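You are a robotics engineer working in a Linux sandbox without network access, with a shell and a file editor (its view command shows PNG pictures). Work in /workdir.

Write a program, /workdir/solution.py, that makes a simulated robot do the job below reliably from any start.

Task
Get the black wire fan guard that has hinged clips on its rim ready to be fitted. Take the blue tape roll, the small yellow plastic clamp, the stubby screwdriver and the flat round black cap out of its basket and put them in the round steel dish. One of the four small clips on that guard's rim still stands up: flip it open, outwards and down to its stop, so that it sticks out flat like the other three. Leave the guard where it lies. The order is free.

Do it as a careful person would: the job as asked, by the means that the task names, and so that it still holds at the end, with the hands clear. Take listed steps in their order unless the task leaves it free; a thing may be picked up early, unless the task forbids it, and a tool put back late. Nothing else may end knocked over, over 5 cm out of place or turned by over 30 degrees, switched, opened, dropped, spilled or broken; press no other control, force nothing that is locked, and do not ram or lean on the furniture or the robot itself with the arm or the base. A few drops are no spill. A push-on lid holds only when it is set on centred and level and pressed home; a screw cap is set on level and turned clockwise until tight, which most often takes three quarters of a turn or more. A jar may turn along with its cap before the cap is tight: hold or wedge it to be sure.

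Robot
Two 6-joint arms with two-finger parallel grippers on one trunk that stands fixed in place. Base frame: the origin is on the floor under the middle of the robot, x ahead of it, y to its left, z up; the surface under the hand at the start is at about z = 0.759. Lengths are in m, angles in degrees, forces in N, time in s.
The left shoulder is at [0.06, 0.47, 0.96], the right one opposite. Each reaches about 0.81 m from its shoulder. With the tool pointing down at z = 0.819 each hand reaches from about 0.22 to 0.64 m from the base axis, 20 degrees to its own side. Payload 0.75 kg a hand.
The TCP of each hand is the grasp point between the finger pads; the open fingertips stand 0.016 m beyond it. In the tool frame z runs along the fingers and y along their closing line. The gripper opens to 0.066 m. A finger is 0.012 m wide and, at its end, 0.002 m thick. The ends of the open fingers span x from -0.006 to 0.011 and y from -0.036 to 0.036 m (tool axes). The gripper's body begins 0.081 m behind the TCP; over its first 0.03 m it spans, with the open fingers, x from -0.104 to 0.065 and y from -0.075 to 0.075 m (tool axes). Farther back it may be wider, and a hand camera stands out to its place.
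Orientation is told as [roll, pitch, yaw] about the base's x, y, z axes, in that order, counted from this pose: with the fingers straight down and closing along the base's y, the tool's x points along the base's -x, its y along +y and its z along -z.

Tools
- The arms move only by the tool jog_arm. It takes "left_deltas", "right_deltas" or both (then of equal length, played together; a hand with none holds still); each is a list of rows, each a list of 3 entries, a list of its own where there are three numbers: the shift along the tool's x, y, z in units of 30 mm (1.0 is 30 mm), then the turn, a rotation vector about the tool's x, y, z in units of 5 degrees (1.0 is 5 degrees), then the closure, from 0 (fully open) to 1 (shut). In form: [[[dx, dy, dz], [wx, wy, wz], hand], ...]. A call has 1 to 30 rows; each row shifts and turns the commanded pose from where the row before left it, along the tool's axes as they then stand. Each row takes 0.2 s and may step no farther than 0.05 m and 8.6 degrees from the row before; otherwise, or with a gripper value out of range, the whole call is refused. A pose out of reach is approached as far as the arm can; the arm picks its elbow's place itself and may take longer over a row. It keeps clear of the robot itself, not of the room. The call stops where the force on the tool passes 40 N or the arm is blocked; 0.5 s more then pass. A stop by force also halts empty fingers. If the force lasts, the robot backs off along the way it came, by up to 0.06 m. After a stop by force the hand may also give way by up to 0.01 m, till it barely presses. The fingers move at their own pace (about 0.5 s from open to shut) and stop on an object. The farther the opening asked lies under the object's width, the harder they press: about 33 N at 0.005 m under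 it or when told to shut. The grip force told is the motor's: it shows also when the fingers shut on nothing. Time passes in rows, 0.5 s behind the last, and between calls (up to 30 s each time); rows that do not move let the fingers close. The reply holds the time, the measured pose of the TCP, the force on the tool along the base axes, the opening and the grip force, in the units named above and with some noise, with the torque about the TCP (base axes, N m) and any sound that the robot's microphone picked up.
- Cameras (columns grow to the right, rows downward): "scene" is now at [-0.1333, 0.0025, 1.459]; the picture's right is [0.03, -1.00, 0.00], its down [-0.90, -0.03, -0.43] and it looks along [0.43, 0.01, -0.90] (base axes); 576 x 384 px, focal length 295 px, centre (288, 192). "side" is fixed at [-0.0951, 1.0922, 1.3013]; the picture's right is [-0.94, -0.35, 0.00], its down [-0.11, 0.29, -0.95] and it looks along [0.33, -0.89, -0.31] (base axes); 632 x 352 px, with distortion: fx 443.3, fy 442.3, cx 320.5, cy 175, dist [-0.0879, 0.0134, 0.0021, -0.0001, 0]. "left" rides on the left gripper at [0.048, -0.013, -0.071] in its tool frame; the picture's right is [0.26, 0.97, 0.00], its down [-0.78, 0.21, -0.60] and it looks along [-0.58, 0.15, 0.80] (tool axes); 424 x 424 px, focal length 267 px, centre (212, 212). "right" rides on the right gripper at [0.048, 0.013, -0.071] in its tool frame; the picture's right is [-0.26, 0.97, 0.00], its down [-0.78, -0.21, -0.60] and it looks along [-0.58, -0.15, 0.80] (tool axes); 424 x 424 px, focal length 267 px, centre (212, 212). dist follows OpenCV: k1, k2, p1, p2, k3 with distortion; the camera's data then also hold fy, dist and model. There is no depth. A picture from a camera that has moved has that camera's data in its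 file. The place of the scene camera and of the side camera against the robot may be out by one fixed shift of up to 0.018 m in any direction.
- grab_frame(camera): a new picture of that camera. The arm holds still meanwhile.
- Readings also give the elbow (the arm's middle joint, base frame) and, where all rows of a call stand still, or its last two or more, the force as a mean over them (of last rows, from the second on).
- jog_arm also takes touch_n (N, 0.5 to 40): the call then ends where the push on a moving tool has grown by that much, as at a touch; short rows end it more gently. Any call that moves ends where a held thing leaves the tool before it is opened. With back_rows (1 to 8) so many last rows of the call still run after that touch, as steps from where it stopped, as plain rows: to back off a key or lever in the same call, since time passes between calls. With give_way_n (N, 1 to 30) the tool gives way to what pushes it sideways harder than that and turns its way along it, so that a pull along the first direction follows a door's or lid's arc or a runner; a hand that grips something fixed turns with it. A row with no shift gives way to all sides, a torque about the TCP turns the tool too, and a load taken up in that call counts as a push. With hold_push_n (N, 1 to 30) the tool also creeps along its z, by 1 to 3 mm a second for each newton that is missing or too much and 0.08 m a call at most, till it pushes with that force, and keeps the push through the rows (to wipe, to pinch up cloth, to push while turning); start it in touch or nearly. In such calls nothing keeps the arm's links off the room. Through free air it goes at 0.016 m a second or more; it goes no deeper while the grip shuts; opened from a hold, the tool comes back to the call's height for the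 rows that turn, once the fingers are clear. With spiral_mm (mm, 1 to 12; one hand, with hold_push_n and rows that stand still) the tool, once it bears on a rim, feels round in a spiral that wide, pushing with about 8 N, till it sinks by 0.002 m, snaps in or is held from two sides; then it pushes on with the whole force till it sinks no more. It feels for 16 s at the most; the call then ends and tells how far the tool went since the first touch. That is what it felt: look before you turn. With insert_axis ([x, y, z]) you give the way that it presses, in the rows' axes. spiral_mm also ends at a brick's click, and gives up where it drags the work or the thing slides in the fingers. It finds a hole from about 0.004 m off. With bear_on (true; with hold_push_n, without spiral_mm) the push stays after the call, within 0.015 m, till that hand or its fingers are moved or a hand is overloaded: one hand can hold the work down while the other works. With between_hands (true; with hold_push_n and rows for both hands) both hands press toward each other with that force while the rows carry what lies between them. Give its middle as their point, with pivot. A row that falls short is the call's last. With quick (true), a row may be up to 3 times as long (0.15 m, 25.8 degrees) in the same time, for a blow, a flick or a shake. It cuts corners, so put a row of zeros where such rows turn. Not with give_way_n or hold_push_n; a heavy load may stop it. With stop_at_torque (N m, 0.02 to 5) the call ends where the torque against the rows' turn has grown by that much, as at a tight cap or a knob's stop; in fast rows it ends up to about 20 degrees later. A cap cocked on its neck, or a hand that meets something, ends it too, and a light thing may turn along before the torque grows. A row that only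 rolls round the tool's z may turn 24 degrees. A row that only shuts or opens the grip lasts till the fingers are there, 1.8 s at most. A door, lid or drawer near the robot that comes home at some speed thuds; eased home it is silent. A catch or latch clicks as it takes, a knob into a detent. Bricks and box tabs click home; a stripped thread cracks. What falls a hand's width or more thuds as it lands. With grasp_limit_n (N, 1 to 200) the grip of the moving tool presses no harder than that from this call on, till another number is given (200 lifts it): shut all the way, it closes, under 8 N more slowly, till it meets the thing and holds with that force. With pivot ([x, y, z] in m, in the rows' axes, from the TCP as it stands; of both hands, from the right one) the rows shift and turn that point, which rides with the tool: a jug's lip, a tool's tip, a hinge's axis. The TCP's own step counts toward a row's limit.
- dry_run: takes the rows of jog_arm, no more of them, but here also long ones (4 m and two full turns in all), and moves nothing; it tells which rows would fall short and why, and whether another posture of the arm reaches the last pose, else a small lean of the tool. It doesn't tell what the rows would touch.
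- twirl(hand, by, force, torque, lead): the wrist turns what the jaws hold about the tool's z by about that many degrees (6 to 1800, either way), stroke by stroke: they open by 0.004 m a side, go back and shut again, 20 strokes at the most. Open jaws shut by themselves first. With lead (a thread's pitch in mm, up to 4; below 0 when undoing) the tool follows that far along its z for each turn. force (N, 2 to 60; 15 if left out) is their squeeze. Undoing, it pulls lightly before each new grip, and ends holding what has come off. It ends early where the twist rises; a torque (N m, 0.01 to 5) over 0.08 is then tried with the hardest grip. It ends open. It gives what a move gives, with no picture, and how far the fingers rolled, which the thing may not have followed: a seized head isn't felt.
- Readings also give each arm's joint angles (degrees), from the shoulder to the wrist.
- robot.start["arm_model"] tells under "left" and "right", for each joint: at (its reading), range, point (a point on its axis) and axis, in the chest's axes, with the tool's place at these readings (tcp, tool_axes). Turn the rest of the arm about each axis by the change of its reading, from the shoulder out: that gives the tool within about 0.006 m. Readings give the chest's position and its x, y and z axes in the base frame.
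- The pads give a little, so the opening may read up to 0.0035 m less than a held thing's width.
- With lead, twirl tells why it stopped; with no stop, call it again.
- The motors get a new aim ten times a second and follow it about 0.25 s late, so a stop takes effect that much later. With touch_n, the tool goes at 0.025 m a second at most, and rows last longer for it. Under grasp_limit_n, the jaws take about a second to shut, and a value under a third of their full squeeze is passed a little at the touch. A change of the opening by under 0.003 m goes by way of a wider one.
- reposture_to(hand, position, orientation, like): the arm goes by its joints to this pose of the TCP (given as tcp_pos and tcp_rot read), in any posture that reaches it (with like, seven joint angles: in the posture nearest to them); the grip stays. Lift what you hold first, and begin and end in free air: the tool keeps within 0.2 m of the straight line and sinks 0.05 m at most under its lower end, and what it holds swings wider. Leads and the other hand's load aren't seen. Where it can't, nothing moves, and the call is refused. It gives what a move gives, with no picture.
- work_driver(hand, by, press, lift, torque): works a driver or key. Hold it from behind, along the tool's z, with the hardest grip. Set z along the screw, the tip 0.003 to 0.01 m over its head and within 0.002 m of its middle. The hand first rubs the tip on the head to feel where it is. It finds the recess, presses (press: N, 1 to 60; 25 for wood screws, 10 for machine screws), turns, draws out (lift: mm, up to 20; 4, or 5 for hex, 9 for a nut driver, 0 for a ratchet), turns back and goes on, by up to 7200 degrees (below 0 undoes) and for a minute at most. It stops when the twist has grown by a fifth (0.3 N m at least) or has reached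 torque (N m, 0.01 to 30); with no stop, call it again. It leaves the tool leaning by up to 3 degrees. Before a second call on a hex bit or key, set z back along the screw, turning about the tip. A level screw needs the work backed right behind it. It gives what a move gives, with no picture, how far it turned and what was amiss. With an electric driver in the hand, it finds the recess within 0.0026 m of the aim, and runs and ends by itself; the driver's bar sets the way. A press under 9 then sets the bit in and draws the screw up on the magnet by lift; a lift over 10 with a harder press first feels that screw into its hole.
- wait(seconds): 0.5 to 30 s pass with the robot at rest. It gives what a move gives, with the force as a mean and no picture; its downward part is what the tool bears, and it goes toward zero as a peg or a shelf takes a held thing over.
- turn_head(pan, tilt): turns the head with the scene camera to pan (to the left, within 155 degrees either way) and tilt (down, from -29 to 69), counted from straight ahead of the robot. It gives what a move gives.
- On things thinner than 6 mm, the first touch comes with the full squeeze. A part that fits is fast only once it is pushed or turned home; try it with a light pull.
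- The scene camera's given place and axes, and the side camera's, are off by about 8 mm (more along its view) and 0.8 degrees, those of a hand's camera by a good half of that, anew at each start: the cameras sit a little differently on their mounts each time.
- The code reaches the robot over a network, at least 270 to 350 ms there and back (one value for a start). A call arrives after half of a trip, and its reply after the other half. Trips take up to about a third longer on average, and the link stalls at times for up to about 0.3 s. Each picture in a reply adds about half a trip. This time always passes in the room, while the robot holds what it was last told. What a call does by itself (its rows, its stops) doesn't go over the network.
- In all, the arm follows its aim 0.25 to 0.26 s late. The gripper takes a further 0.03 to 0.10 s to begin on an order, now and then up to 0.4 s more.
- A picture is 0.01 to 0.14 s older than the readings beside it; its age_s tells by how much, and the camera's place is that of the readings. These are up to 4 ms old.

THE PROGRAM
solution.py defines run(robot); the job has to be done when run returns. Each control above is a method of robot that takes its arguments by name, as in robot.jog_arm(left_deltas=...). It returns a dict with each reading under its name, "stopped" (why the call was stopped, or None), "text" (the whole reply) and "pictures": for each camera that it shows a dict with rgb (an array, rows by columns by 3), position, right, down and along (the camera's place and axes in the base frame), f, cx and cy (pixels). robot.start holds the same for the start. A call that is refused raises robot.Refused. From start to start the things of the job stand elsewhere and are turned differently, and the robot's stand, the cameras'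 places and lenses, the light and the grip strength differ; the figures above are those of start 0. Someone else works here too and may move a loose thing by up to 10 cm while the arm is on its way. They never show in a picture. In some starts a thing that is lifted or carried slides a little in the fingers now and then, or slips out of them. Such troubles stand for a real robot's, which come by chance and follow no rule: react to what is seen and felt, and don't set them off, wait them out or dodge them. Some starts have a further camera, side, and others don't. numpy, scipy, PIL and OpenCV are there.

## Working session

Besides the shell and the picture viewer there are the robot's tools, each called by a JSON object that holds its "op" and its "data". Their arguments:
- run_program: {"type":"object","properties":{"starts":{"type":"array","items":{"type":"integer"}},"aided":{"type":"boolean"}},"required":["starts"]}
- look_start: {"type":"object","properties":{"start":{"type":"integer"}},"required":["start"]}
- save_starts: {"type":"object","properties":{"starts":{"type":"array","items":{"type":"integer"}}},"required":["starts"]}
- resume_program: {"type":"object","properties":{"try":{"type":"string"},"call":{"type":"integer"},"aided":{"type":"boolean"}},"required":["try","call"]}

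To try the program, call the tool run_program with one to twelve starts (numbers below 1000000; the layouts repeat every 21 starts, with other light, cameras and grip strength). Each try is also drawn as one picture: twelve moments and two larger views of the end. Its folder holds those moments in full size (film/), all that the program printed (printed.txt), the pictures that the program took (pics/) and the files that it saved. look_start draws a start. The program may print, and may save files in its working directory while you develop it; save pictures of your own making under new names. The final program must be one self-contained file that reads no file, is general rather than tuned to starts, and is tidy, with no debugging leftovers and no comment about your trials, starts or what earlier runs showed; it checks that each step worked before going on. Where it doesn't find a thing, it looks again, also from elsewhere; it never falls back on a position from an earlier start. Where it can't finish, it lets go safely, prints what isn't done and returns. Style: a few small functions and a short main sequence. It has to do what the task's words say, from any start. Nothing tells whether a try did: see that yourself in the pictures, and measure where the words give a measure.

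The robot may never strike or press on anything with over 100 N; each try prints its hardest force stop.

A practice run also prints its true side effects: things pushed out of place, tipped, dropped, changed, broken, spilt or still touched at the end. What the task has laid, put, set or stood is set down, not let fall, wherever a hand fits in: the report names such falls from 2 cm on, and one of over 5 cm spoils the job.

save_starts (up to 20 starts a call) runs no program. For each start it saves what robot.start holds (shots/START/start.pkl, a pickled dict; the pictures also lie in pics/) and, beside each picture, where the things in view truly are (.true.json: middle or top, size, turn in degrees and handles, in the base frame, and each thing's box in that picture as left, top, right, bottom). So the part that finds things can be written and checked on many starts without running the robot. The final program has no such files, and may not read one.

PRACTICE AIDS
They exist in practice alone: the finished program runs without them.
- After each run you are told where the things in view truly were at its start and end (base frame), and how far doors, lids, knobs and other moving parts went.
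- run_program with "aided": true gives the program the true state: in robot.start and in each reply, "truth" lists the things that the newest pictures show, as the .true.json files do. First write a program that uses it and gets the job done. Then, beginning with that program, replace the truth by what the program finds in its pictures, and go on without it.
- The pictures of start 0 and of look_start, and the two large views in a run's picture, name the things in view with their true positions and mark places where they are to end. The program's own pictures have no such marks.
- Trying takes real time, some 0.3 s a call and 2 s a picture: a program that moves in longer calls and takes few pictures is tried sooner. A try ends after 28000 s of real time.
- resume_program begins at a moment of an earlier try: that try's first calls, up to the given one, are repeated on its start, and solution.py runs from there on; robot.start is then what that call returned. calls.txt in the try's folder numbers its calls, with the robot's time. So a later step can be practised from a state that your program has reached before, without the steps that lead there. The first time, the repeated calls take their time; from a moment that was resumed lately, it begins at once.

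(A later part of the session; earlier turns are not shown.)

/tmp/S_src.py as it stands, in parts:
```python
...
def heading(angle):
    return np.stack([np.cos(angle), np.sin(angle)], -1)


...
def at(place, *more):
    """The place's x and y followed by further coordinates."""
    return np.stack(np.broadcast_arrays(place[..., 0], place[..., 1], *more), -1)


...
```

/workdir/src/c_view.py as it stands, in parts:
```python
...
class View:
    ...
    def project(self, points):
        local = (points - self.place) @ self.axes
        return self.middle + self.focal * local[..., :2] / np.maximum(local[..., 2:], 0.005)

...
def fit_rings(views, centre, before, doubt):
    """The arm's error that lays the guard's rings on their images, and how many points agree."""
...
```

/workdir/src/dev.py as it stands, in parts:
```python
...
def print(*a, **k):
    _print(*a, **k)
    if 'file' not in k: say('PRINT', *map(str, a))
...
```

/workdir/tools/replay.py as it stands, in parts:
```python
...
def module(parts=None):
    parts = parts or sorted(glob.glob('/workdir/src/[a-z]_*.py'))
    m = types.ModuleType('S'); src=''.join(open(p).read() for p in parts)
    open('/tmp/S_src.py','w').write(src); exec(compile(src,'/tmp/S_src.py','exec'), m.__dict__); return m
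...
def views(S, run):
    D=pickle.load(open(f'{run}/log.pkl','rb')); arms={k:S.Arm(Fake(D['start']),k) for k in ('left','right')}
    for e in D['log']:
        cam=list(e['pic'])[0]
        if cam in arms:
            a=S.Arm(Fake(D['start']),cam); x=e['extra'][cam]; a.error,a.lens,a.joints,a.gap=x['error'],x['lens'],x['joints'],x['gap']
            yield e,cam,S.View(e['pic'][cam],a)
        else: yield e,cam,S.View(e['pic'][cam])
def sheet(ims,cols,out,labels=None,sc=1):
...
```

```bash
cd /workdir; cat src/d_things.py src/e_bench.py
```

```text
# ---------------------------------------------------------------- the things

def drum(radius, *heights):
    return np.vstack([at(radius * heading(angles(24)), z) for z in heights])


def barrel(*sections):
    """Points on the screwdriver, which lies along x, from sections of (x, radius)."""
    return np.vstack([np.roll(drum(radius, x), 1, 1) for x, radius in sections]) + 0.0165 * UP


def colour_maps(colours, cell):
    """How blue, yellow, dark and black each cell is; thin wires and glints don't count."""
    red, green, blue = np.moveaxis(np.nan_to_num(colours, nan=0.45), -1, 0)
    warm, bright = np.minimum(red, green), np.max([red, green, blue], 0)
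    solid = cv2.medianBlur(np.uint8(200 * bright.clip(0, 1)), 2 * round(0.002 / cell) + 1) / 200
    return {"blue": ramp((blue - red) / (blue + red + 0.15), 0.1, 0.24),
            "yellow": ramp((warm - blue) / (warm + blue + 0.15), 0.15, 0.35),
            "dark": ramp(solid, 0.5, 0.3), "black": ramp(solid, 0.36, 0.16)}


class Thing:
    """A thing to move: how wide it is where it is held, and how far beside its middle that is; its slot in the
    dish; its outline as discs of (x, radius, height of the underside); and its convex parts by colour."""

    def __init__(self, name, height, width, beside, slot, discs, parts):
        self.name, self.height, self.width, self.beside, self.slot, self.parts = name, height, width, beside, slot, parts
        self.along, self.radii, self.under = np.transpose(discs)
        self.is_round, self.is_thin = len(discs) == 1, height < 0.01
        self.length = np.max(np.abs(self.along) + self.radii)
        self.hang = self.length + beside  # how far it hangs down if it swivels at the fingertips
        self.carry_z = RIM_Z + 0.015 + self.hang
        self.spot, self.is_set_down, self.failures = None, False, 0

    def discs(self, spots):
        return spots[..., None, :2] + self.along[:, None] * heading(spots[..., 2:])

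    def turns(self, spots):
        """The spots with all the yaws that come to the same."""
        return at(spots[..., None, :], spots[..., 2:] + angles(24 if self.is_round else 1))

    def patterns(self, eye, yaw, cell):
        """The look on the plane of its top from an eye at this offset, as weights for each colour."""
        size = round((self.length + 0.025) / cell)
        labels = np.zeros((2 * size + 1,) * 2, np.uint8)
        parts = [(label, points @ turn(UP, yaw).T - self.height * UP) for label, (_, points) in enumerate(self.parts)]
        for label, points in sorted(parts, key=lambda part: part[1].mean(0) @ eye):
            flat = eye[:2] + (points - eye)[:, :2] * eye[2] / (eye - points)[:, 2:]
            corners = (16 * (flat[:, ::-1] / cell + size)).round().astype(np.int32)
            cv2.fillConvexPoly(labels, cv2.convexHull(corners), label + 1, shift=4)
        colours = np.array([""] + [colour for colour, _ in self.parts])[labels]
        near = (ndimage.distance_transform_edt(labels == 0) * cell < 0.006) & (colours != "any")
        own = {colour: colours == colour for colour, _ in self.parts if colour not in ("any", "pale")}
        return {colour: cells / max(cells.sum(), 1) - (near & ~cells) / (near & ~cells).sum() for colour, cells in own.items()}

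    def match(self, view, near, half, yaws, cell, bench):
        z = bench.floor(near) + self.height
        places, colours = view.plan(near, z, half + self.length + 0.015, cell)
        maps, allowed = colour_maps(colours, cell), (apart(places, near) < half) & bench.has_room(self, places)
        trials = []
        for yaw in near[2] + (np.zeros(1) if self.is_round else yaws):
            patterns = self.patterns(view.place - at(near, z), yaw, cell)
            fits = [correlate(maps[key], patterns[key]).clip(0) for key in patterns]
            place, score = peak(places, np.prod(fits, 0) ** (1 / len(fits)), allowed)
            trials.append((at(place, yaw), score - 0.005 * abs(wrap(yaw - near[2]))))
        return max(trials, key=lambda trial: trial[1])

    def seek(self, view, near, half, bench):
        """Its most likely spot in a view, within half of a spot near by, and the likeness there."""
        spot, likeness = self.match(view, near, half, angles(24), 0.002, bench)
        if likeness < 0.25:
            return spot, likeness
        return self.match(view, spot, 0.01, np.linspace(-0.2, 0.2, 9), 0.0008, bench)

    def find(self, view, near, half, bench):
        """Its spot in a close view, or None."""
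        spot, likeness = self.seek(view, near, half, bench)
        return spot if likeness > (0.43 if self.is_thin else 0.52) else None


def make_things():
    """The things in the order in which they go into the dish."""
    box = np.array([[x, y, z] for x in (-0.0135, 0.0135) for y in (-0.007, 0.007) for z in (0, 0.005)])
    return [Thing("black cap", 0.008, 0.049, 0.0, (-0.025, -0.0194, 0.0), [(0, 0.025, 0)],
                  [("black", drum(0.0245, 0, 0.008)), ("any", drum(0.0175, 0.0085))]),
            Thing("yellow clamp", 0.007, 0.014, 0.0, (0.03, 0.0297, 1.6), [(-0.007, 0.009, 0), (0.007, 0.009, 0)],
                  [("yellow", box)]),
            Thing("stubby screwdriver", 0.033, 0.035, 0.0, (-0.016, 0.029, 0.0),
                  [(-0.012, 0.018, 0), (-0.001, 0.017, 0), (0.013, 0.012, 0), (0.038, 0.004, 0.013), (0.063, 0.004, 0.013)],
                  [("blue", barrel((-0.0265, 0.007), (-0.0245, 0.0125), (-0.019, 0.0175))),
                   ("dark", barrel((-0.019, 0.0175), (0.002, 0.016), (0.013, 0.01))),
                   ("blue", barrel((0.013, 0.01), (0.0205, 0.011))), ("any", barrel((0.0205, 0.003), (0.067, 0.003)))]),
            Thing("tape roll", 0.019, 0.014, 0.0237, (0.0134, -0.0217, 0.0), [(0, 0.031, 0)],
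                  [("blue", drum(0.031, 0, 0.019)), ("pale", drum(0.019, 0.019))])]


# ---------------------------------------------------------------- the map, and plans on it

class Bench:
    """Where the guard, the dish and the things are, and where the bench is bare or cluttered."""

    def __init__(self):
        self.things = make_things()
        self.guard = self.dish = self.clips = self.corner = self.to_edge = self.to_clutter = self.worktop = None
        self.chance = np.random.default_rng(0)

    def chart(self, view):
        """Make the map from the head camera's view; tells whether it shows the guard and the dish."""
        ahead = np.array([0.35, 0.0])
        guard = spot_guard(view, ahead, 0.5)[0]
        eye, trials = view.place, []
        for share in np.linspace(0.95, 1.05, 11):  # the rim's size tells the camera's distance
            view.place = at(guard, RIM_Z) + share * (eye - at(guard, RIM_Z))
            trials.append((*spot_guard(view, guard, 0.02), view.place))
        guard, guard_score, view.place = max(trials, key=lambda trial: trial[1])
        dish, dish_score = spot_dish(view, ahead, 0.6, 0.002)
        self.scores = guard_score, dish_score
        if guard_score < 0.15 or dish_score < 0.33 or apart(guard, dish) < RIM_R + DISH_R:
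            return False
        places, colours = view.plan(guard, TABLE, 0.8, 0.005)
        bare = (colours.min(-1) > 0.7) & (np.ptp(colours, axis=-1) < 0.15)
        at_rims = places + (RIM_Z - TABLE) / (view.place[2] - TABLE) * (view.place[:2] - places)
        hidden = np.any([(apart(where, guard) < RIM_R + 0.006) | (apart(where, dish) < DISH_R + 0.006)
                         for where in (places, at_rims)], 0)
        labels = ndimage.label(ndimage.binary_closing(bare | hidden))[0]
        bare = labels == labels[len(labels) // 2, len(labels) // 2]
        past_edge = np.logical_or.accumulate(bare)
        labels = ndimage.label(ndimage.binary_opening(~bare & past_edge, iterations=2))[0]
        clutter = (labels > 0) & (np.bincount(labels.ravel())[labels] > 400)
        clutter = ndimage.binary_dilation(clutter, np.ones((1, 3)), 0, hidden)  # it goes on sideways where hidden
        self.guard, self.dish, self.clips, self.corner = guard, dish, find_clips(view, guard), places[0, 0]
        self.worktop = ndimage.maximum_filter1d(past_edge, 21) & ~clutter
        self.to_edge = ndimage.distance_transform_edt(bare & ~clutter, 0.005)
        self.to_clutter = ndimage.distance_transform_edt(~clutter, 0.005) - ndimage.distance_transform_edt(clutter, 0.005)
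        return True

    def look_up(self, distances, places):
        cells = ((places[..., :2] - self.corner) / 0.005).round().astype(int).clip(0, len(distances) - 1)
        return distances[cells[..., 0], cells[..., 1]]

    def open_space(self, places):
        return self.look_up(self.to_clutter, places)

    def has_room(self, thing, places):
        """Whether a thing can be at these places: on the bench, and not inside a tall thing."""
        room = self.look_up(self.worktop, places)
        for other in self.things:
            if other is not thing and other.spot is not None and not other.is_thin:
                for centre, radius in zip(other.discs(other.spot), other.radii):
                    room = room & ((apart(places, centre) > radius) | self.in_dish(places))
        return room

    def in_dish(self, places):
        return apart(places, self.dish) < DISH_FLOOR_R

    def floor(self, places):
        return np.where(self.in_dish(places), DISH_FLOOR_Z, np.interp(apart(places, self.guard), *BASKET, right=TABLE))

    def move_dish(self, dish):
        for thing in self.contents():
            thing.spot = thing.spot + at(dish - self.dish, 0.0)
        self.dish = dish

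    def contents(self):
        return [thing for thing in self.things if thing.spot is not None and self.in_dish(thing.spot)]

    def stored(self):
        """The things that were set down in the dish and don't stick out over its rim."""
        return [thing for thing in self.contents()
                if thing.is_set_down and apart(thing.discs(thing.spot), self.dish).max() < DISH_R]

    def missing(self):
        return [thing for thing in self.things if thing.spot is None]

    def neighbours(self, thing):
        """The other things and their spots. In the dish, a tall thing may come to lie partly on a thin one."""
        return {other: other.spot for other in self.things if other is not thing and other.spot is not None
                and not (other.is_thin and not thing.is_thin and self.in_dish(other.spot))}

    def tightness(self, points, radii, places, neighbours):
        """A cost for coming down at these places with discs that end close to the guard, the dish or a thing."""
        gaps = np.inf
        for centre, inner, bottom, flare, outer, top in (
                (self.guard, 0.105, TABLE, 0.5, RIM_R + 0.034, RIM_Z + 0.003),
                (self.dish, DISH_FLOOR_R, DISH_FLOOR_Z, 0.27, DISH_R + 0.009, DISH_Z)):
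            radius, inside = apart(points, centre), apart(places, centre)[..., None] < inner + 0.01
            gap = np.where(inside, inner + flare * (points[..., 2] - bottom) - radius, radius - outer)
            gaps = np.minimum(gaps, np.maximum(gap - radii, 2 * (points[..., 2] - top)))
        for thing, spots in neighbours.items():
            above = points[..., 2] - self.floor(spots)[..., None] - thing.height
            for centres, radius in zip(np.moveaxis(thing.discs(spots), -2, 0), thing.radii):
                gaps = np.minimum(gaps, np.maximum(apart(points, centres[..., None, :]) - radius - radii, 2 * above))
        return shortfall(gaps.min(-1), 0.002, 0.0015)

    def crowding(self, poses):
        """A cost for bringing the gripper's body over clutter, which may be tall."""
        return shortfall(self.open_space(carried(poses, BODY)).min(-1), 0.022, 0.005)

    def hold(self, thing, spots, flip, lean):
        """The poses in which the hand holds a thing at these spots."""
        place = spots[..., :2] + thing.beside * heading(spots[..., 2] + np.pi / 2)
        return at(place, self.floor(place) + 0.005 * np.sin(lean) + 0.004 * (not thing.is_thin), spots[..., 2] + flip, lean)

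    def efforts(self, thing, spots, arms, neighbours):
        """For each arm and grip, what it costs to hold a thing at these spots."""
        hands = [np.vstack([finger_shape(side, thing.width + play)[:3].reshape(-1, 3) for side in (1, -1)] + [CAMERA])
                 for play in (LET_GO, APPROACH)]
        hand, costs = np.where(self.in_dish(spots)[..., None, None], *hands), {}
        for grip in GRIPS:
            poses = self.hold(thing, spots, *grip)
            cost = self.tightness(carried(poses, hand), 0, spots, neighbours) + self.crowding(poses)
            costs.update({(arm, grip): cost + arm.strain(raised(poses, thing.carry_z)) for arm in arms})
        return costs

    def slot(self, thing, arms):
        """Its slot, with the packing turned and mirrored to suit the hands and what the dish already holds."""
        turns, mirrors, cost, slots = np.tile(angles(24), 2), np.repeat([1, -1], 24), 0, {}
        for other in self.things:
            x, y, yaw = other.slot
            slots[other] = at(self.dish + x * heading(turns) + y * heading(turns + mirrors * np.pi / 2), turns + mirrors * yaw)
            if other in self.stored():
                cost += 600 * (apart(other.discs(slots[other]).mean(-2), other.discs(other.spot).mean(-2)))
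            else:
                earlier = {one: slots[one][:, None] for one in slots if one is not other and one.is_thin <= other.is_thin}
                cost += np.min(list(self.efforts(other, other.turns(slots[other]), arms, earlier).values()), (0, 2))
        return slots[thing][cost.argmin()]

    def free_spots(self, thing, slot):
        """Spots in the dish and spots on the way there, by place and yaw, and what each costs."""
        middle = (self.guard + self.dish) / 2
        inside, outside = slot[:2] + grid(0.024, 0.003).reshape(-1, 2), middle + grid(0.2, 0.0125).reshape(-1, 2)
        spots = at(np.vstack([inside[self.in_dish(inside)], outside[~self.in_dish(outside)]])[:, None], slot[2] + angles(24))
        discs, in_dish = at(thing.discs(spots), self.floor(spots)[..., None] + thing.under), self.in_dish(spots)
        astray = apart(thing.discs(spots).mean(-2), thing.discs(slot).mean(-2))
        to_edge = (self.look_up(self.to_edge, discs) - thing.radii).min(-1)
        by_way = 5 + 5 * apart(spots, middle) + 3 * (self.floor(spots) > TABLE) + shortfall(to_edge, 0.02, 0.004)
        cost = self.tightness(discs, thing.radii + 0.006 * ~in_dish[..., None], spots, self.neighbours(thing))
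        cost += np.where(in_dish, (astray / 0.004) ** 2, by_way)
        keep = cost.min(1) < np.where(in_dish[:, 0], cost[in_dish].min(), 0) + 20
        return spots[keep], cost[keep]

    def plan(self, thing, arms):
        """The first leg of the cheapest way to the dish: the arm, its grip, and the spots to take from and put at."""
        spots, cost = self.free_spots(thing, self.slot(thing, arms))
        starts, in_dish = thing.turns(thing.spot), self.in_dish(spots)
        takes, puts = (self.efforts(thing, where, arms, self.neighbours(thing)) for where in (starts, spots))
        takes = {key: take + thing.failures * self.chance.random(len(take)) for key, take in takes.items()}  # vary retries
        onward = np.min([put + (cost + put)[in_dish].min() for put in puts.values()], 0)
        cost += np.where(in_dish, 0, onward.min(1, keepdims=True) if thing.is_round else onward)
        key = min(puts, key=lambda key: takes[key].min() + (cost + puts[key]).min())
        self.debug = takes[key].min(), (cost + puts[key]).min(), puts[key].ravel()[(cost + puts[key]).argmin()]
        return *key, starts[takes[key].argmin()], spots.reshape(-1, 3)[(cost + puts[key]).argmin()]


def shortfall(value, wanted, scale):
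    """A cost that is about 3 at the wanted value and grows evenly below it."""
    return 4 * np.logaddexp(0, (wanted - value) / scale)
```

```bash
cd /workdir; cat src/dev.py src/exp4.py; cat tools/show.sh tools/marks.py tools/pics.py tools/replay.py; ls runs | tail -20
```

```text
# ---- development only
import pickle as _pk, inspect as _insp, traceback as _tb
NAMES = dict(zip(("stubby screwdriver", "black cap", "tape roll", "yellow clamp"), ('stubby screwdriver', 'base cap', 'insulating tape', 'plain yoke clamp')))
class Rec:
    def __init__(s, robot):
        s._r = robot; s.start = robot.start; s.Refused = robot.Refused; s.log = []; s.last = robot.start; s.truth = {}
        s.f = open('dev.txt', 'w'); s.n = 0; s._t(robot.start)
    def _t(s, r):
        for t in r.get('truth', []): s.truth[t['name']] = dict(t, n=s.n)
    def __getattr__(s, name):
        fn = getattr(s._r, name)
        def call(**kw):
            r = fn(**kw); s.n += 1; s._t(r)
            if name == 'grab_frame':
                B = JOB[0].bench
                s.log.append(dict(n=s.n, pic=r['pictures'], truth=dict(s.truth), extra=EXTRA(), why=[f.function for f in _insp.stack(0)[1:8] if not f.function.startswith(('_', 'wrapped'))],
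                                  guard=B.guard, dish=B.dish, spots={t.name: t.spot for t in B.things}))
            elif 'time_s' in r: s.last = r
            if r.get('stopped'): say('STOPPED', r['stopped'], '|', r['text'][:200].replace('\n', ';'))
            for line in r['text'].split('\n'):
                if 'sound' in line or 'heard' in line: say('SOUND', line)
            return r
        return call
    def save(s):
        _pk.dump(dict(start=s.start, log=s.log), open('log.pkl', 'wb')); s.f.flush()
REC = None; JOB = []
def EXTRA(): return {a.side: dict(error=a.error.copy(), lens=a.lens.copy(), joints=a.joints.copy(), gap=a.gap) for a in JOB[0].arms}
def _fmt(x):
    if isinstance(x, np.ndarray): return np.array2string(x, precision=4, suppress_small=True, max_line_width=200)
    if isinstance(x, (float, np.floating)): return round(float(x), 4)
    if isinstance(x, (tuple, list)): return '(' + ' '.join(str(_fmt(y)) for y in x) + ')'
    return getattr(x, 'name', None) or getattr(x, 'side', None) or (x if isinstance(x, (str, int, bool, np.bool_, dict)) or x is None else '.')
def say(*a): print(f'[{REC.n} {REC.last["time_s"]:.0f}s]', *map(_fmt, a), file=REC.f, flush=True)
def tr(name):
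    t = REC.truth.get(NAMES.get(name, name), {}); return {k: t[k] for k in ('centre', 'yaw', 'tilt', 'now', 'n') if k in t}
def _hook(owner, name, after):
    fn = owner[name] if isinstance(owner, dict) else getattr(owner, name)
    def wrapped(*a, **k):
        r = fn(*a, **k); after(r, *a, **k); return r
    owner.__setitem__(name, wrapped) if isinstance(owner, dict) else setattr(owner, name, wrapped)
_hook(Job, '__init__', lambda r, s, robot: JOB.append(s))
def _mv(r, s, path, **k):
    e = s.pose() - s.unwound(path[-1]); say('      mv', s.side[0], path[-1].round(3), 'err', (e[:3] * 1e3).round(1), np.degrees(e[3:]).round(1), 'gap', s.gap, REC.last[s.side + '_finger_force'], 'F', REC.last[s.side + '_ft_force'], 'elb', int(np.degrees(s.joints[2])))
_hook(Arm, 'move', _mv)
_hook(Arm, 'lower', lambda r, s, *a: say('   lower', s, round(r * 1e3, 1)))
_hook(Arm, 'grip', lambda r, s, o: say('   grip', s, o, s.gap))
_hook(Thing, 'seek', lambda r, s, v, near, half, *b: say('  seek', s, near, half, '->', r, tr(s.name)))
_hook(Bench, 'plan', lambda r, s, t, arms: say('PLAN', t, r, s.debug))
_hook(Bench, 'chart', lambda r, s, v: say('CHART', r, s.scores, s.guard, s.dish, tr('rear fan guard'), tr('steel parts dish')))
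_hook(Job, 'calibrate', lambda r, s, a: say('CAL', a, a.lens + TIP, np.degrees(a.error[:2]), a.error[2:]))
_hook(Job, 'open_clip', lambda r, s: say('CLIP', tr('left front guard clip'), tr('rear fan guard')))
_hook(globals(), 'fit_rings', lambda r, v, c, b, d: say('  rings', r[1], (r[0] - b) * 1e3))
_hook(globals(), 'find_clips', lambda r, *a: say('  clips', np.degrees(r)))
_hook(globals(), 'measure_clip', lambda r, *a: say('  mark', np.degrees(r[0]), int(r[1]), r[2], tr('left front guard clip')))
_hook(globals(), 'spot_dish', lambda r, v, near, *a: say('  dish', r, (r[0] - near) * 1e3, tr('steel parts dish')))
_print = print
def print(*a, **k):
    _print(*a, **k)
    if 'file' not in k: say('PRINT', *map(str, a))
_run = run
def run(robot):
    global REC
    REC = Rec(robot)
    try: _run(REC)
    finally: REC.save()

def _run(robot):
    job = Job(robot); bench = job.bench
    for arm in job.arms: job.park(arm)
    robot.turn_head(pan=0, tilt=58)
    bench.chart(View(robot.grab_frame(camera="scene")["pictures"]["scene"]))
    guard, angle = bench.guard, bench.clips[0]
    ways = [(angle + np.pi / 2 + flip, lean) for flip, lean in GRIPS]
    poses = {way: np.vstack([clip_arc(guard, angle, *way), clip_outlook(guard, angle, *way)]) for way in ways}
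    costs = {(arm, *way): (arm.strain(poses[way]) + bench.crowding(poses[way])).max() for arm in job.arms for way in ways}
    arm, yaw, lean = min(costs, key=costs.get); say('WAY', arm, np.degrees(wrap(yaw - angle)), lean, min(costs.values()))
    job.use(arm)
    def candidate_views():
        for back, inside, up in ((0.058, 0.02, 0.055), (0.09, 0.005, 0.055), (0.09, 0.02, 0.055), (0.09, 0.035, 0.055), (0.12, 0.01, 0.055), (0.12, 0.03, 0.055), (0.12, 0.05, 0.055)):
            sight = back * heading(yaw) + inside * heading(angle)
            turned = bearing(sight) + np.arctan2(arm.lens[1], arm.lens[0])
            pose = at(guard + RIM_R * heading(angle) - sight, RIM_Z + up, turned, lean)
            pose[:2] -= (attitude(*pose[3:]) @ arm.lens)[:2]
            say('CAND', back, inside, arm.strain(pose), bench.crowding(pose))
            job.travel(arm, pose); arm.look()
    candidate_views()
    _, exact = job.check_clip(arm, angle, yaw, lean)
    job.push_clip(arm, angle if abs(exact - angle) > 0.06 else exact, yaw, lean)
    candidate_views()
#!/bin/bash
# show.sh run from to  : compact log
awk -v a=${2:-0} -v b=${3:-9999} '{n=$1; gsub(/\[/,"",n); if(n+0>=a && n+0<=b) print}' runs/$1/dev.txt | sed -E "s/'(centre|yaw|tilt|now|n)': //g; s/ +/ /g" | cut -c1-${W:-200}
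import sys; sys.path.insert(0,'/workdir/tools')
from replay import *
S=module(); np.set_printoptions(precision=2,suppress=True,linewidth=200)
for p in sys.argv[1:]:
  for run in sorted(glob.glob(f'/workdir/runs/{p}')):
    for e,c,v in views(S,run):
        if 'check_clip' not in e['why']: continue
        err,ag=S.fit_rings([v],e['guard'],v.arm.error,[0.005,0.005,0.01,0.01,0.001])
        a=np.degrees(S.bearing(v.tip[:2]+0.015*S.heading(S.bearing(-v.tool[:,0]))-e['guard']))
        deg=(round(a)+np.arange(-9,10))%360
        m=np.array([S.clip_marks(v,e['guard'],sw)[deg] for sw in range(0,106,15)])
        print(run[-8:],e['n'],ag,int(e['truth']['left front guard clip']['now']),m.max(1),deg[m.argmax(1)][[0,6,7]])
"""pics.py cols scale run:n,n run:n ...  -> /tmp/a.png"""
import sys; sys.path.insert(0,'/workdir/tools')
from replay import *
S=module(); ims=[];lab=[]
for spec in sys.argv[3:]:
    run,ns=spec.split(':'); ns=list(map(int,ns.split(',')))
    V={e['n']:(e,c,v) for e,c,v in views(S,'/workdir/runs/'+run) if e['n'] in ns}
    for n in ns:
        e,c,v=V[n]; im=v.whole.copy()
        if c!='scene': m=np.isnan(v.rgb[...,0]); im[m]=0.7*im[m]+[60,0,0]
        ims.append(im); lab.append(f'{run} {n} {c}')
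sheet(ims,int(sys.argv[1]),'/tmp/a.png',lab,float(sys.argv[2]))
import sys, pickle, numpy as np, cv2, glob, os
import types
def module(parts=None):
    parts = parts or sorted(glob.glob('/workdir/src/[a-z]_*.py'))
    m = types.ModuleType('S'); src=''.join(open(p).read() for p in parts)
    open('/tmp/S_src.py','w').write(src); exec(compile(src,'/tmp/S_src.py','exec'), m.__dict__); return m
class Fake:
    def __init__(s,start): s.start=start
def views(S, run):
    D=pickle.load(open(f'{run}/log.pkl','rb')); arms={k:S.Arm(Fake(D['start']),k) for k in ('left','right')}
    for e in D['log']:
        cam=list(e['pic'])[0]
        if cam in arms:
            a=S.Arm(Fake(D['start']),cam); x=e['extra'][cam]; a.error,a.lens,a.joints,a.gap=x['error'],x['lens'],x['joints'],x['gap']
            yield e,cam,S.View(e['pic'][cam],a)
        else: yield e,cam,S.View(e['pic'][cam])
def sheet(ims,cols,out,labels=None,sc=1):
    ims=[np.ascontiguousarray(np.nan_to_num(i,nan=128).clip(0,255).astype(np.uint8)) for i in ims]
    ims=[np.ascontiguousarray((i if i.ndim==3 else np.dstack([i]*3))[...,::-1]) for i in ims]
    if sc!=1: ims=[cv2.resize(i,None,fx=sc,fy=sc,interpolation=cv2.INTER_AREA if sc<1 else cv2.INTER_CUBIC) for i in ims]
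    if labels:
        for i,l in zip(ims,labels): cv2.putText(i,str(l),(3,i.shape[0]-6),0,0.45,(0,0,0),3); cv2.putText(i,str(l),(3,i.shape[0]-6),0,0.45,(0,255,255),1)
    H=max(i.shape[0] for i in ims);W=max(i.shape[1] for i in ims)
    ims=[cv2.copyMakeBorder(i,0,H-i.shape[0],0,W-i.shape[1],0) for i in ims]
    while len(ims)%cols: ims.append(np.zeros_like(ims[0]))
    cv2.imwrite(out,np.vstack([np.hstack(ims[i:i+cols]) for i in range(0,len(ims),cols)]))
012_start6
012_start9
013_start0
013_start12
013_start16
013_start17
013_start18
013_start19
013_start2
013_start20
013_start5
013_start6
013_start8
013_start9
014_start12
014_start18
014_start27
014_start4
014_start6
014_start8
```

```bash
cd /workdir; for s in 4 18 12 8; do echo "=== $s"; W=220 tools/show.sh 014_start$s | grep -v CAND | awk '/WAY|CAL|clips|CHART|rings|mark/ {print} /mark/ {f=1;c=0} f&&/mv/{c++; if(c<=5)print}' | tail -14; done
```

```text
=== 4
[8 16s] rings 284 [-23.9584 -4.0098 -9.5725 -7.1367 1.4724]
[8 16s] rings 290 [ 0.1929 1.0229 0.3832 -0.2153 0.0509]
[8 16s] rings 265 [30.0392 44.9038 25.1318 -2.1012 0.9984]
[8 16s] rings 283 [ 5.8748 10.8519 5.1837 -1.0155 0.467 ]
[8 16s] rings 275 [-28.6325 46.8364 16.1048 -24.2073 1.101 ]
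[8 16s] rings 282 [ 4.5273 9.0694 4.2496 -0.9565 0.3763]
[8 16s] CAL left [ 0.0407 -0.0135 -0.0656] [-1.3617 -0.1711] [0.0088 0.0026 0.0015]
[24 38s] rings 58 [ 11.8849 -10.3903 12.5443 7.917 -2.6365]
[24 38s] mark 261.0 0 0.5008 {[0.327, 0.099, 0.815], 0.0, 24}
[25 41s] mv l [0.35 0.136 0.836 6.039 0. ] err [ 1.1 -0.9 0.5] [0.1 0.1] gap 0.0 25.5 F (2.5 -2.6 5.7) elb 95
[26 43s] mv l [0.35 0.136 0.819 6.039 0. ] err [-0.2 0.5 -0.3] [0.1 0.1] gap 0.0 25.8 F (2.0 -3.9 6.4) elb 96
[27 47s] mv l [0.342 0.102 0.793 6.039 0. ] err [-0.6 -0.8 -0.1] [ 0.1 -0.4] gap 0.0 25.6 F (2.8 -3.5 6.1) elb 90
[28 49s] mv l [ 0.341 0.102 0.852 -0.242 -0.006] err [ 1.6 0.7 -0.4] [ 0.1 -0.2] gap 0.0 25.9 F (-1.0 1.8 -9.5) elb 87
[29 51s] mv l [ 0.329 0.133 0.857 -0.918 0. ] err [0.4 0.4 1.7] [ 0.1 -0. ] gap 0.0659 0.1 F (10.0 -14.4 -2.2) elb 96
=== 18
[8 17s] rings 466 [33.4386 59.329 38.2722 32.719 0.7638]
[8 17s] rings 466 [0.0027 0.0638 0.0089 0.0156 0.0152]
[8 17s] rings 466 [33.4192 -0.6144 14.273 -5.2629 0.7771]
[8 17s] rings 466 [ 0.0221 0.0074 0.008 -0.0024 0.002 ]
[8 17s] rings 466 [-26.5415 -0.6132 -7.7138 6.7299 0.7769]
[8 17s] rings 466 [-0.0173 0.0061 -0.0052 0.0048 0.0021]
[8 17s] CAL right [ 0.0443 0.0151 -0.0624] [ 1.916 -0.0348] [ 0.0043 -0.0293 0.0008]
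[24 47s] rings 46 [ 1.6861 -2.467 0.1214 0.7324 1.1949]
[24 47s] mark 259.0 105 0.551 {[0.377, -0.001, 0.815], 0.0, 24}
[25 50s] mv r [ 0.38 -0.004 0.836 6.021 0. ] err [ 1.2 -0. -3.9] [ 0. -0.2] gap 0.0 25.6 F (-16.5 -25.1 -0.4) elb 31
[26 51s] mv r [ 0.38 -0.004 0.819 6.021 0. ] err [ -2.8 -3.7 -14.3] [-0.1 -0.4] gap 0.0 26.2 F (13.9 21.0 -0.6) elb 37
[27 57s] mv r [ 0.371 -0.037 0.793 6.021 0. ] err [ 5.4 1.7 15. ] [-0.2 0.8] gap 0.0 25.9 F (2.0 1.1 5.2) elb 57
[28 58s] mv r [ 0.377 -0.035 0.852 -0.265 0.015] err [ 0.2 3.9 10. ] [0.2 0.3] gap 0.0 25.2 F (3.2 4.9 -7.3) elb 50
[29 60s] mv r [ 0.362 -0.008 0.857 -0.246 0. ] err [0.2 0.9 7.4] [-0.4 0.4] gap 0.066 0.1 F (-16.3 -25.7 -2.7) elb 42
=== 12
[8 16s] rings 437 [-67.2631 -19.1513 -24.764 -17.589 2.7383]
[8 16s] rings 437 [-0.1138 -0.0516 -0.042 -0.0274 0.0023]
[8 16s] rings 437 [52.527 40.6648 27.1267 8.379 2.7341]
[8 16s] rings 437 [0.0954 0.1311 0.0668 0.0046 0.0064]
[8 16s] rings 437 [ -7.3728 40.6759 13.1509 -11.5895 2.7314]
[8 16s] rings 437 [-0.0048 0.1194 0.0423 -0.0268 0.009 ]
[8 16s] CAL left [ 0.0415 -0.0125 -0.0694] [ 3.0151 -1.1002] [0.0072 0.0304 0.0027]
[24 37s] rings 64 [ 4.3853 -4.2355 -6.9453 2.7518 -0.6413]
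[24 37s] mark 252.0 0 0.4846 {[0.377, 0.099, 0.815], 0.0, 24}
[25 40s] mv l [0.388 0.14 0.836 6.039 0. ] err [ 0.8 -0.8 0.3] [ 0.1 -0.3] gap 0.0 22.9 F (2.9 -2.8 5.8) elb 79
[26 42s] mv l [0.388 0.14 0.819 6.039 0. ] err [ 0.2 -0.4 0.2] [ 0. -0.2] gap 0.0 22.3 F (4.6 -3.5 6.2) elb 80
[27 46s] mv l [0.38 0.106 0.793 6.039 0. ] err [0.5 0.8 0.1] [-0. 0.3] gap 0.0 22.4 F (2.5 -2.5 5.2) elb 75
[28 48s] mv l [ 0.38 0.107 0.852 -0.245 0.004] err [ 0.2 0.5 -2.9] [-0.3 0. ] gap 0.0 22.1 F (2.7 -3.8 -7.4) elb 72
[29 51s] mv l [ 0.367 0.137 0.857 -0.888 0. ] err [-0.9 0.4 0.6] [0.1 0.3] gap 0.066 0.1 F (9.3 -12.1 -4.5) elb 82
=== 8
[8 17s] rings 387 [ 49.3202 -19.6106 9.6921 17.6886 0.6313]
[8 17s] rings 386 [ 0.1108 -0.0301 0.0261 0.0379 -0.0065]
[8 17s] rings 386 [49.2252 40.0856 27.5781 1.7529 0.6124]
[8 17s] rings 386 [ 0.2043 0.2757 0.1402 -0.0274 0.0127]
[8 17s] rings 387 [-10.5185 -19.5407 -8.2388 3.7092 0.6311]
[8 17s] rings 386 [-0.0509 -0.1 -0.043 0.0171 -0.0064]
[8 17s] CAL left [ 0.0497 -0.0107 -0.07 ] [ 2.8322 -1.1253] [0.0037 0.0257 0.0006]
[24 37s] rings 74 [-13.7509 -4.4446 -10.334 -3.8291 2.4814]
[24 37s] mark 252.0 0 0.468 {[0.327, -0.001, 0.815], 0.0, 24}
[25 40s] mv l [0.332 0.024 0.836 6.039 0. ] err [-2. -0. 0.8] [-0.1 -0. ] gap 0.0 26.3 F (3.4 -4.0 5.4) elb 59
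[26 41s] mv l [0.332 0.024 0.819 6.039 0. ] err [-0.3 -0.7 -0.1] [-0. -0.2] gap 0.0 25.6 F (2.2 -4.1 5.3) elb 59
[27 46s] mv l [ 0.324 -0.01 0.793 6.039 0. ] err [ 0.9 -0.3 0. ] [-0.1 0.4] gap 0.0 25.9 F (4.7 -7.0 6.6) elb 49
[28 48s] mv l [ 0.325 -0.01 0.852 -0.246 0.007] err [-0.7 0.8 -5.1] [-0.2 -0. ] gap 0.0 25.9 F (-1.5 3.3 -8.9) elb 45
[29 50s] mv l [ 0.318 0.017 0.857 -0.8 0. ] err [ 1.4 -0.6 0. ] [0.2 0. ] gap 0.0656 0.0 F (-3.6 6.3 0.5) elb 57
```

```bash
cd /workdir; for r in runs/013_start* runs/014_start*; do echo "== $r $(grep -B1 mark $r/dev.txt | grep -v '^--' | sed -E "s/'(centre|yaw|tilt|now|n)': //g; s/ +/ /g; s/\[[0-9]+ [0-9]+s\]//" | tr '\n' ' ' | cut -c1-330)"; done
```

```text
== runs/013_start0  rings 68 [-9.0779 -2.5474 -4.4696 -2.1916 0.4313]  mark 255.0 0 0.5038 {[0.327, 0.099, 0.815], 0.0, 17}  rings 71 [-2.0632 -8.3394 -2.337 1.8156 -0.5532]  mark 255.0 105 0.601 {[0.325, 0.091, 0.797], 90.0, 23} 
== runs/013_start12  rings 62 [-0.0653 -3.7611 -7.1382 0.4947 -0.0331]  mark 252.0 0 0.4638 {[0.377, 0.099, 0.815], 0.0, 17}  rings 68 [-0.8131 -3.4818 -1.1817 2.9544 0.132 ]  mark 253.0 105 0.5497 {[0.375, 0.09, 0.797], 90.0, 23} 
== runs/013_start16  rings 69 [-6.4983 -1.742 -4.7473 -3.1116 1.6782]  mark 252.0 0 0.3949 {[0.377, 0.049, 0.815], 0.0, 17}  rings 82 [-0.1773 -0.6554 0.0444 0.5177 -0.2161]  mark 254.0 105 0.5474 {[0.376, 0.041, 0.797], 90.0, 23} 
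== runs/013_start17  rings 74 [-0.0125 -8.8252 5.2612 3.0407 -1.1524]  mark 260.0 0 0.5444 {[0.327, 0.099, 0.815], 0.0, 19}  rings 74 [-0.6614 -6.2162 -0.6506 3.2663 -0.3704]  mark 260.0 105 0.5366 {[0.324, 0.09, 0.797], 90.0, 25} 
== runs/013_start18  rings 70 [16.7892 -6.1847 5.9108 6.7452 -0.689 ]  mark 256.0 0 0.5071 {[0.377, -0.001, 0.815], 0.0, 17}  rings 75 [ 7.7221 -3.7336 1.4816 2.2304 0.6335]  mark 258.0 105 0.6382 {[0.375, -0.009, 0.797], 90.0, 23} 
== runs/013_start19  rings 76 [-1.9799 -5.9953 5.8907 1.5683 -0.0281]  mark 257.0 0 0.4459 {[0.377, 0.049, 0.815], 0.0, 19}  rings 77 [ 1.5018 -4.1073 -1.2465 1.2701 -0.2227]  mark 257.0 105 0.5613 {[0.373, 0.042, 0.797], 90.0, 25} 
== runs/013_start2  rings 79 [ 1.4338 -18.2562 -1.2891 5.1329 -1.4805]  mark 256.0 0 0.5056 {[0.377, 0.049, 0.815], 0.0, 17}  rings 84 [-1.8347 -8.3271 -2.4733 3.2094 0.3442]  mark 257.0 105 0.5855 {[0.374, 0.04, 0.797], 90.0, 23} 
== runs/013_start20  rings 79 [ 9.2207 -9.0698 4.874 5.2278 -0.8325]  mark 257.0 0 0.4635 {[0.377, 0.099, 0.815], 0.0, 17}  rings 78 [ 2.1258 -9.489 -2.1466 2.841 0.0155]  mark 257.0 105 0.4989 {[0.373, 0.092, 0.797], 90.0, 23} 
== runs/013_start5  rings 57 [-2.9453 -1.4544 -1.9337 -3.1196 0.6636]  mark 255.0 0 0.4428 {[0.327, 0.049, 0.815], 0.0, 17}  rings 64 [-3.4988 -0.8882 -0.3884 -0.0576 0.0771]  mark 256.0 105 0.5632 {[0.324, 0.041, 0.797], 90.0, 23} 
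== runs/013_start6  rings 59 [ 2.1988 -0.8911 8.0756 0.5523 0.621 ]  mark 262.0 105 0.5492 {[0.327, -0.201, 0.815], 0.0, 12}  rings 57 [ 2.955 -0.0168 0.5944 -0.5877 0.4808]  mark 259.0 105 0.543 {[0.325, -0.209, 0.798], 86.4, 18}  rings 56 [11.8144 5.9367 -3.6111 -4.9336 -1.0963]  mark 141.0 105 0.6631 {[0.325, -0.209, 0.798], 86.4, 20}  rings 66
== runs/013_start8  rings 69 [-12.3617 0.873 -9.9833 -4.7855 1.6613]  mark 252.0 0 0.4793 {[0.327, -0.001, 0.815], 0.0, 17}  rings 77 [-2.4425 -2.8644 -1.3142 0.4476 0.1122]  mark 253.0 105 0.5093 {[0.325, -0.009, 0.797], 90.0, 23} 
== runs/013_start9  rings 84 [ 1.7265 -4.6097 2.1508 1.6392 -0.4224]  mark 256.0 0 0.486 {[0.377, 0.049, 0.815], 0.0, 19}  rings 81 [ 0.5677 -4.6925 -0.7584 1.3761 0.1026]  mark 257.0 105 0.5635 {[0.375, 0.041, 0.797], 90.0, 25} 
== runs/014_start12  rings 64 [ 4.3853 -4.2355 -6.9453 2.7518 -0.6413]  mark 252.0 0 0.4846 {[0.377, 0.099, 0.815], 0.0, 24} 
== runs/014_start18  rings 46 [ 1.6861 -2.467 0.1214 0.7324 1.1949]  mark 259.0 105 0.551 {[0.377, -0.001, 0.815], 0.0, 24} 
== runs/014_start27  rings 50 [ 0.3248 2.0041 3.0942 5.3578 -0.3904]  mark 263.0 105 0.5493 {[0.327, -0.201, 0.815], 0.0, 24} 
== runs/014_start4  rings 58 [ 11.8849 -10.3903 12.5443 7.917 -2.6365]  mark 261.0 0 0.5008 {[0.327, 0.099, 0.815], 0.0, 24} 
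== runs/014_start6  rings 56 [ 4.1473 -1.436 9.5394 -0.9164 1.1236]  mark 262.0 105 0.5699 {[0.327, -0.201, 0.815], 0.0, 24} 
== runs/014_start8  rings 74 [-13.7509 -4.4446 -10.334 -3.8291 2.4814]  mark 252.0 0 0.468 {[0.327, -0.001, 0.815], 0.0, 24} 
```

```bash
cd /workdir; export OMP_NUM_THREADS=1; python3 - <<'E'
import sys; sys.path.insert(0,'tools')
from replay import *
S=module()
for s in (4,8):
    print([ (e['n'],e['why'][:2]) for e,c,v in views(S,f'runs/014_start{s}')])
E
python3 tools/pics.py 4 0.9 014_start4:10,12,14,16,18,20,22,24 014_start8:10,12,14,16,18,20,22,24
```

```text
[(4, ['run', '<module>']), (6, ['look', 'overlook']), (8, ['look', 'overlook']), (10, ['look', 'candidate_views']), (12, ['look', 'candidate_views']), (14, ['look', 'candidate_views']), (16, ['look', 'candidate_views']), (18, ['look', 'candidate_views']), (20, ['look', 'candidate_views']), (22, ['look', 'candidate_views']), (24, ['look', 'check_clip']), (30, ['look', 'candidate_views']), (32, ['look', 'candidate_views']), (34, ['look', 'candidate_views']), (36, ['look', 'candidate_views']), (38, ['look', 'candidate_views']), (40, ['look', 'candidate_views']), (42, ['look', 'candidate_views'])]
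[(4, ['run', '<module>']), (6, ['look', 'overlook']), (8, ['look', 'overlook']), (10, ['look', 'candidate_views']), (12, ['look', 'candidate_views']), (14, ['look', 'candidate_views']), (16, ['look', 'candidate_views']), (18, ['look', 'candidate_views']), (20, ['look', 'candidate_views']), (22, ['look', 'candidate_views']), (24, ['look', 'check_clip']), (30, ['look', 'candidate_views']), (32, ['look', 'candidate_views']), (34, ['look', 'candidate_views']), (36, ['look', 'candidate_views']), (38, ['look', 'candidate_views']), (40, ['look', 'candidate_views']), (42, ['look', 'candidate_views'])]
```

View /tmp/a.png

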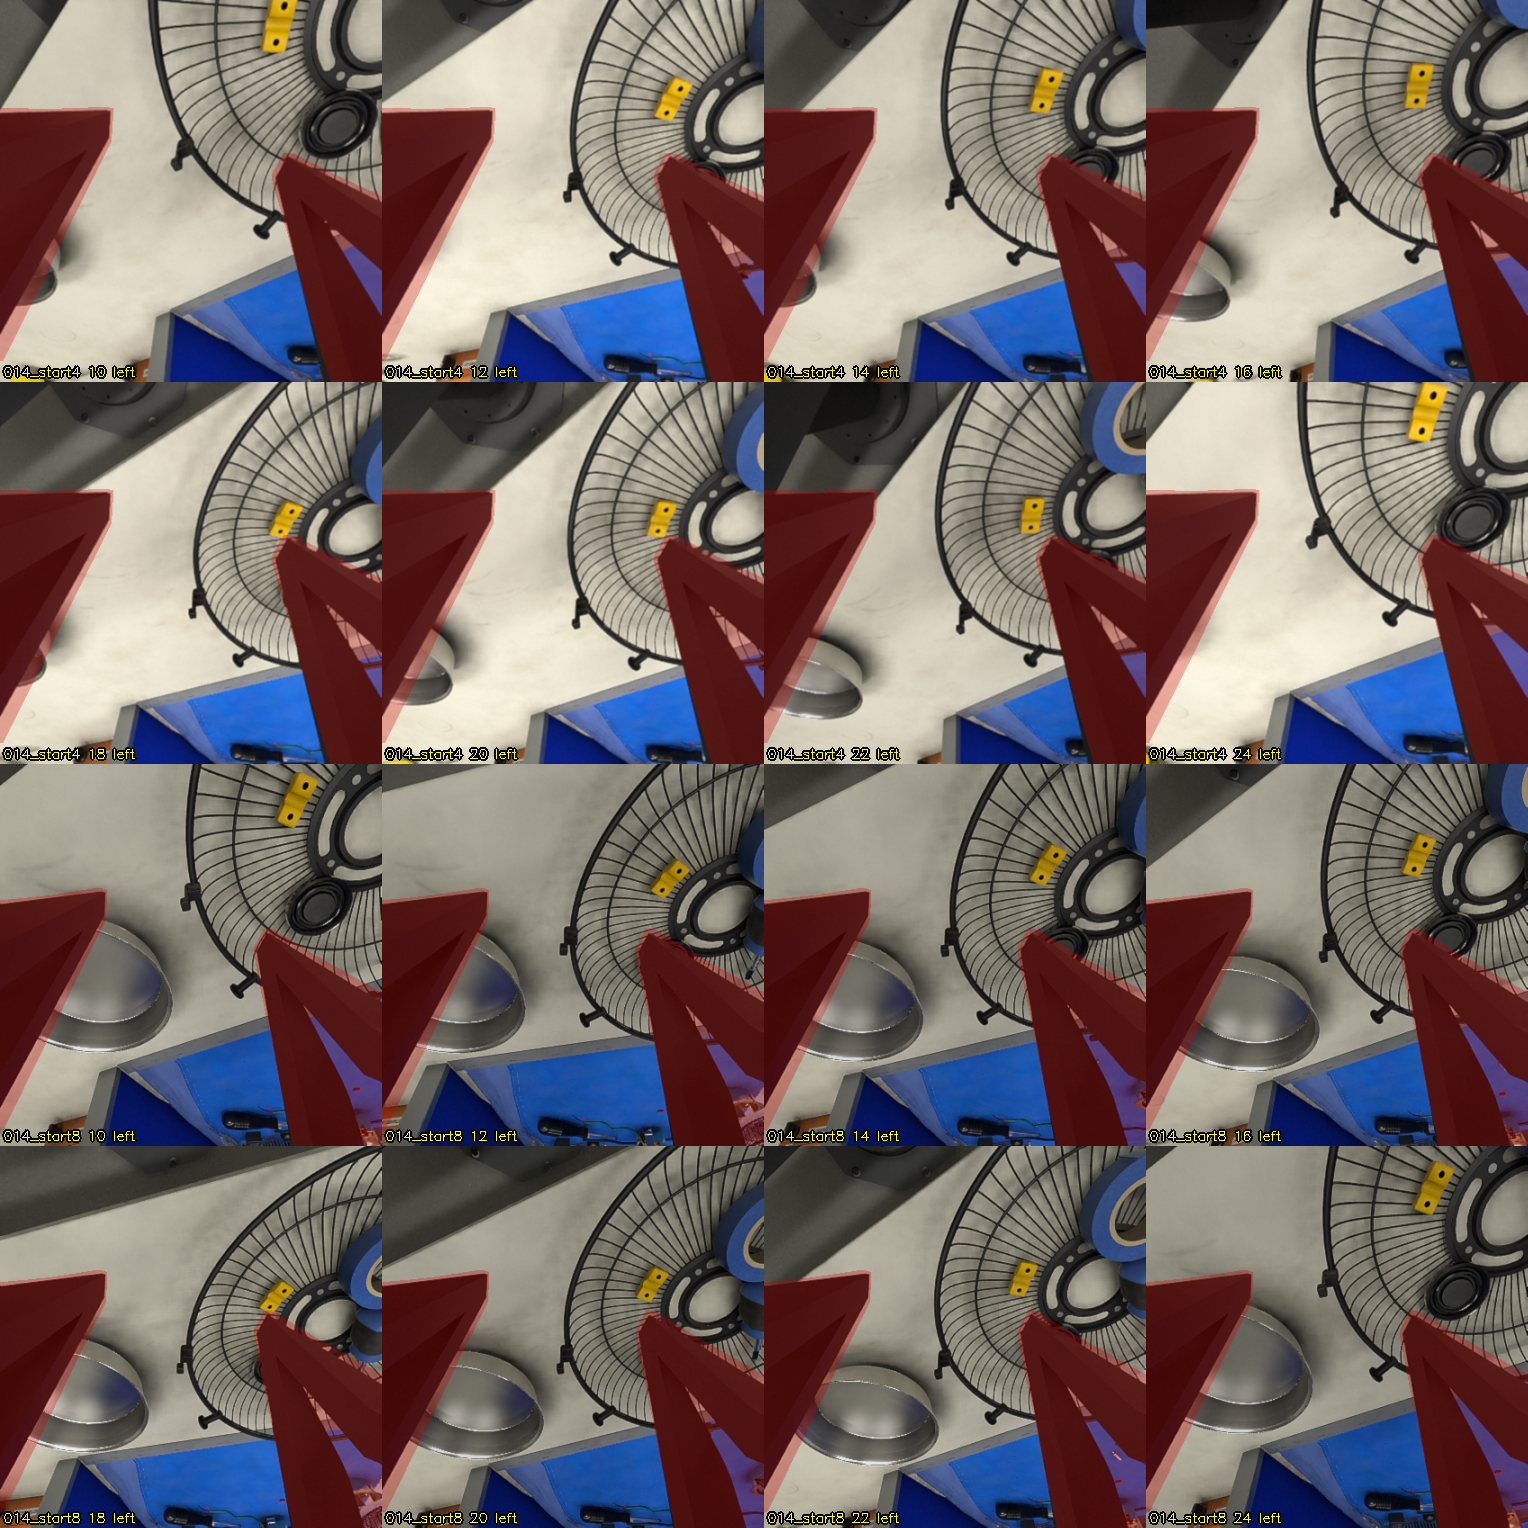

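```bash
cd /workdir; export OMP_NUM_THREADS=1; cat > tools/clipcrops.py <<'E'
import sys; sys.path.insert(0,'/workdir/tools')
from replay import *
S=module(); ims=[];lab=[]
for s in sys.argv[1:]:
    run='/workdir/runs/014_start'+s
    for e,c,v in views(S,run):
        if 'candidate_views' not in e['why']: continue
        err,ag=S.fit_rings([v],e['guard'],v.arm.error,[0.005,0.005,0.01,0.01,0.001])
        p=v.project(S.at(e['guard']+(S.RIM_R+0.005)*S.heading(np.radians(256)),S.RIM_Z+0.008))
        im=cv2.getRectSubPix(v.whole,(70,70),tuple(map(float,p)))
        ims.append(im); lab.append(f"{s} {e['n']} {int(e['truth']['left front guard clip']['now'])} a{ag}")
sheet(ims,7,'/tmp/a.png',lab,2.6)
E
python3 tools/clipcrops.py 6 4 12 18
```

```text
(no output)
```

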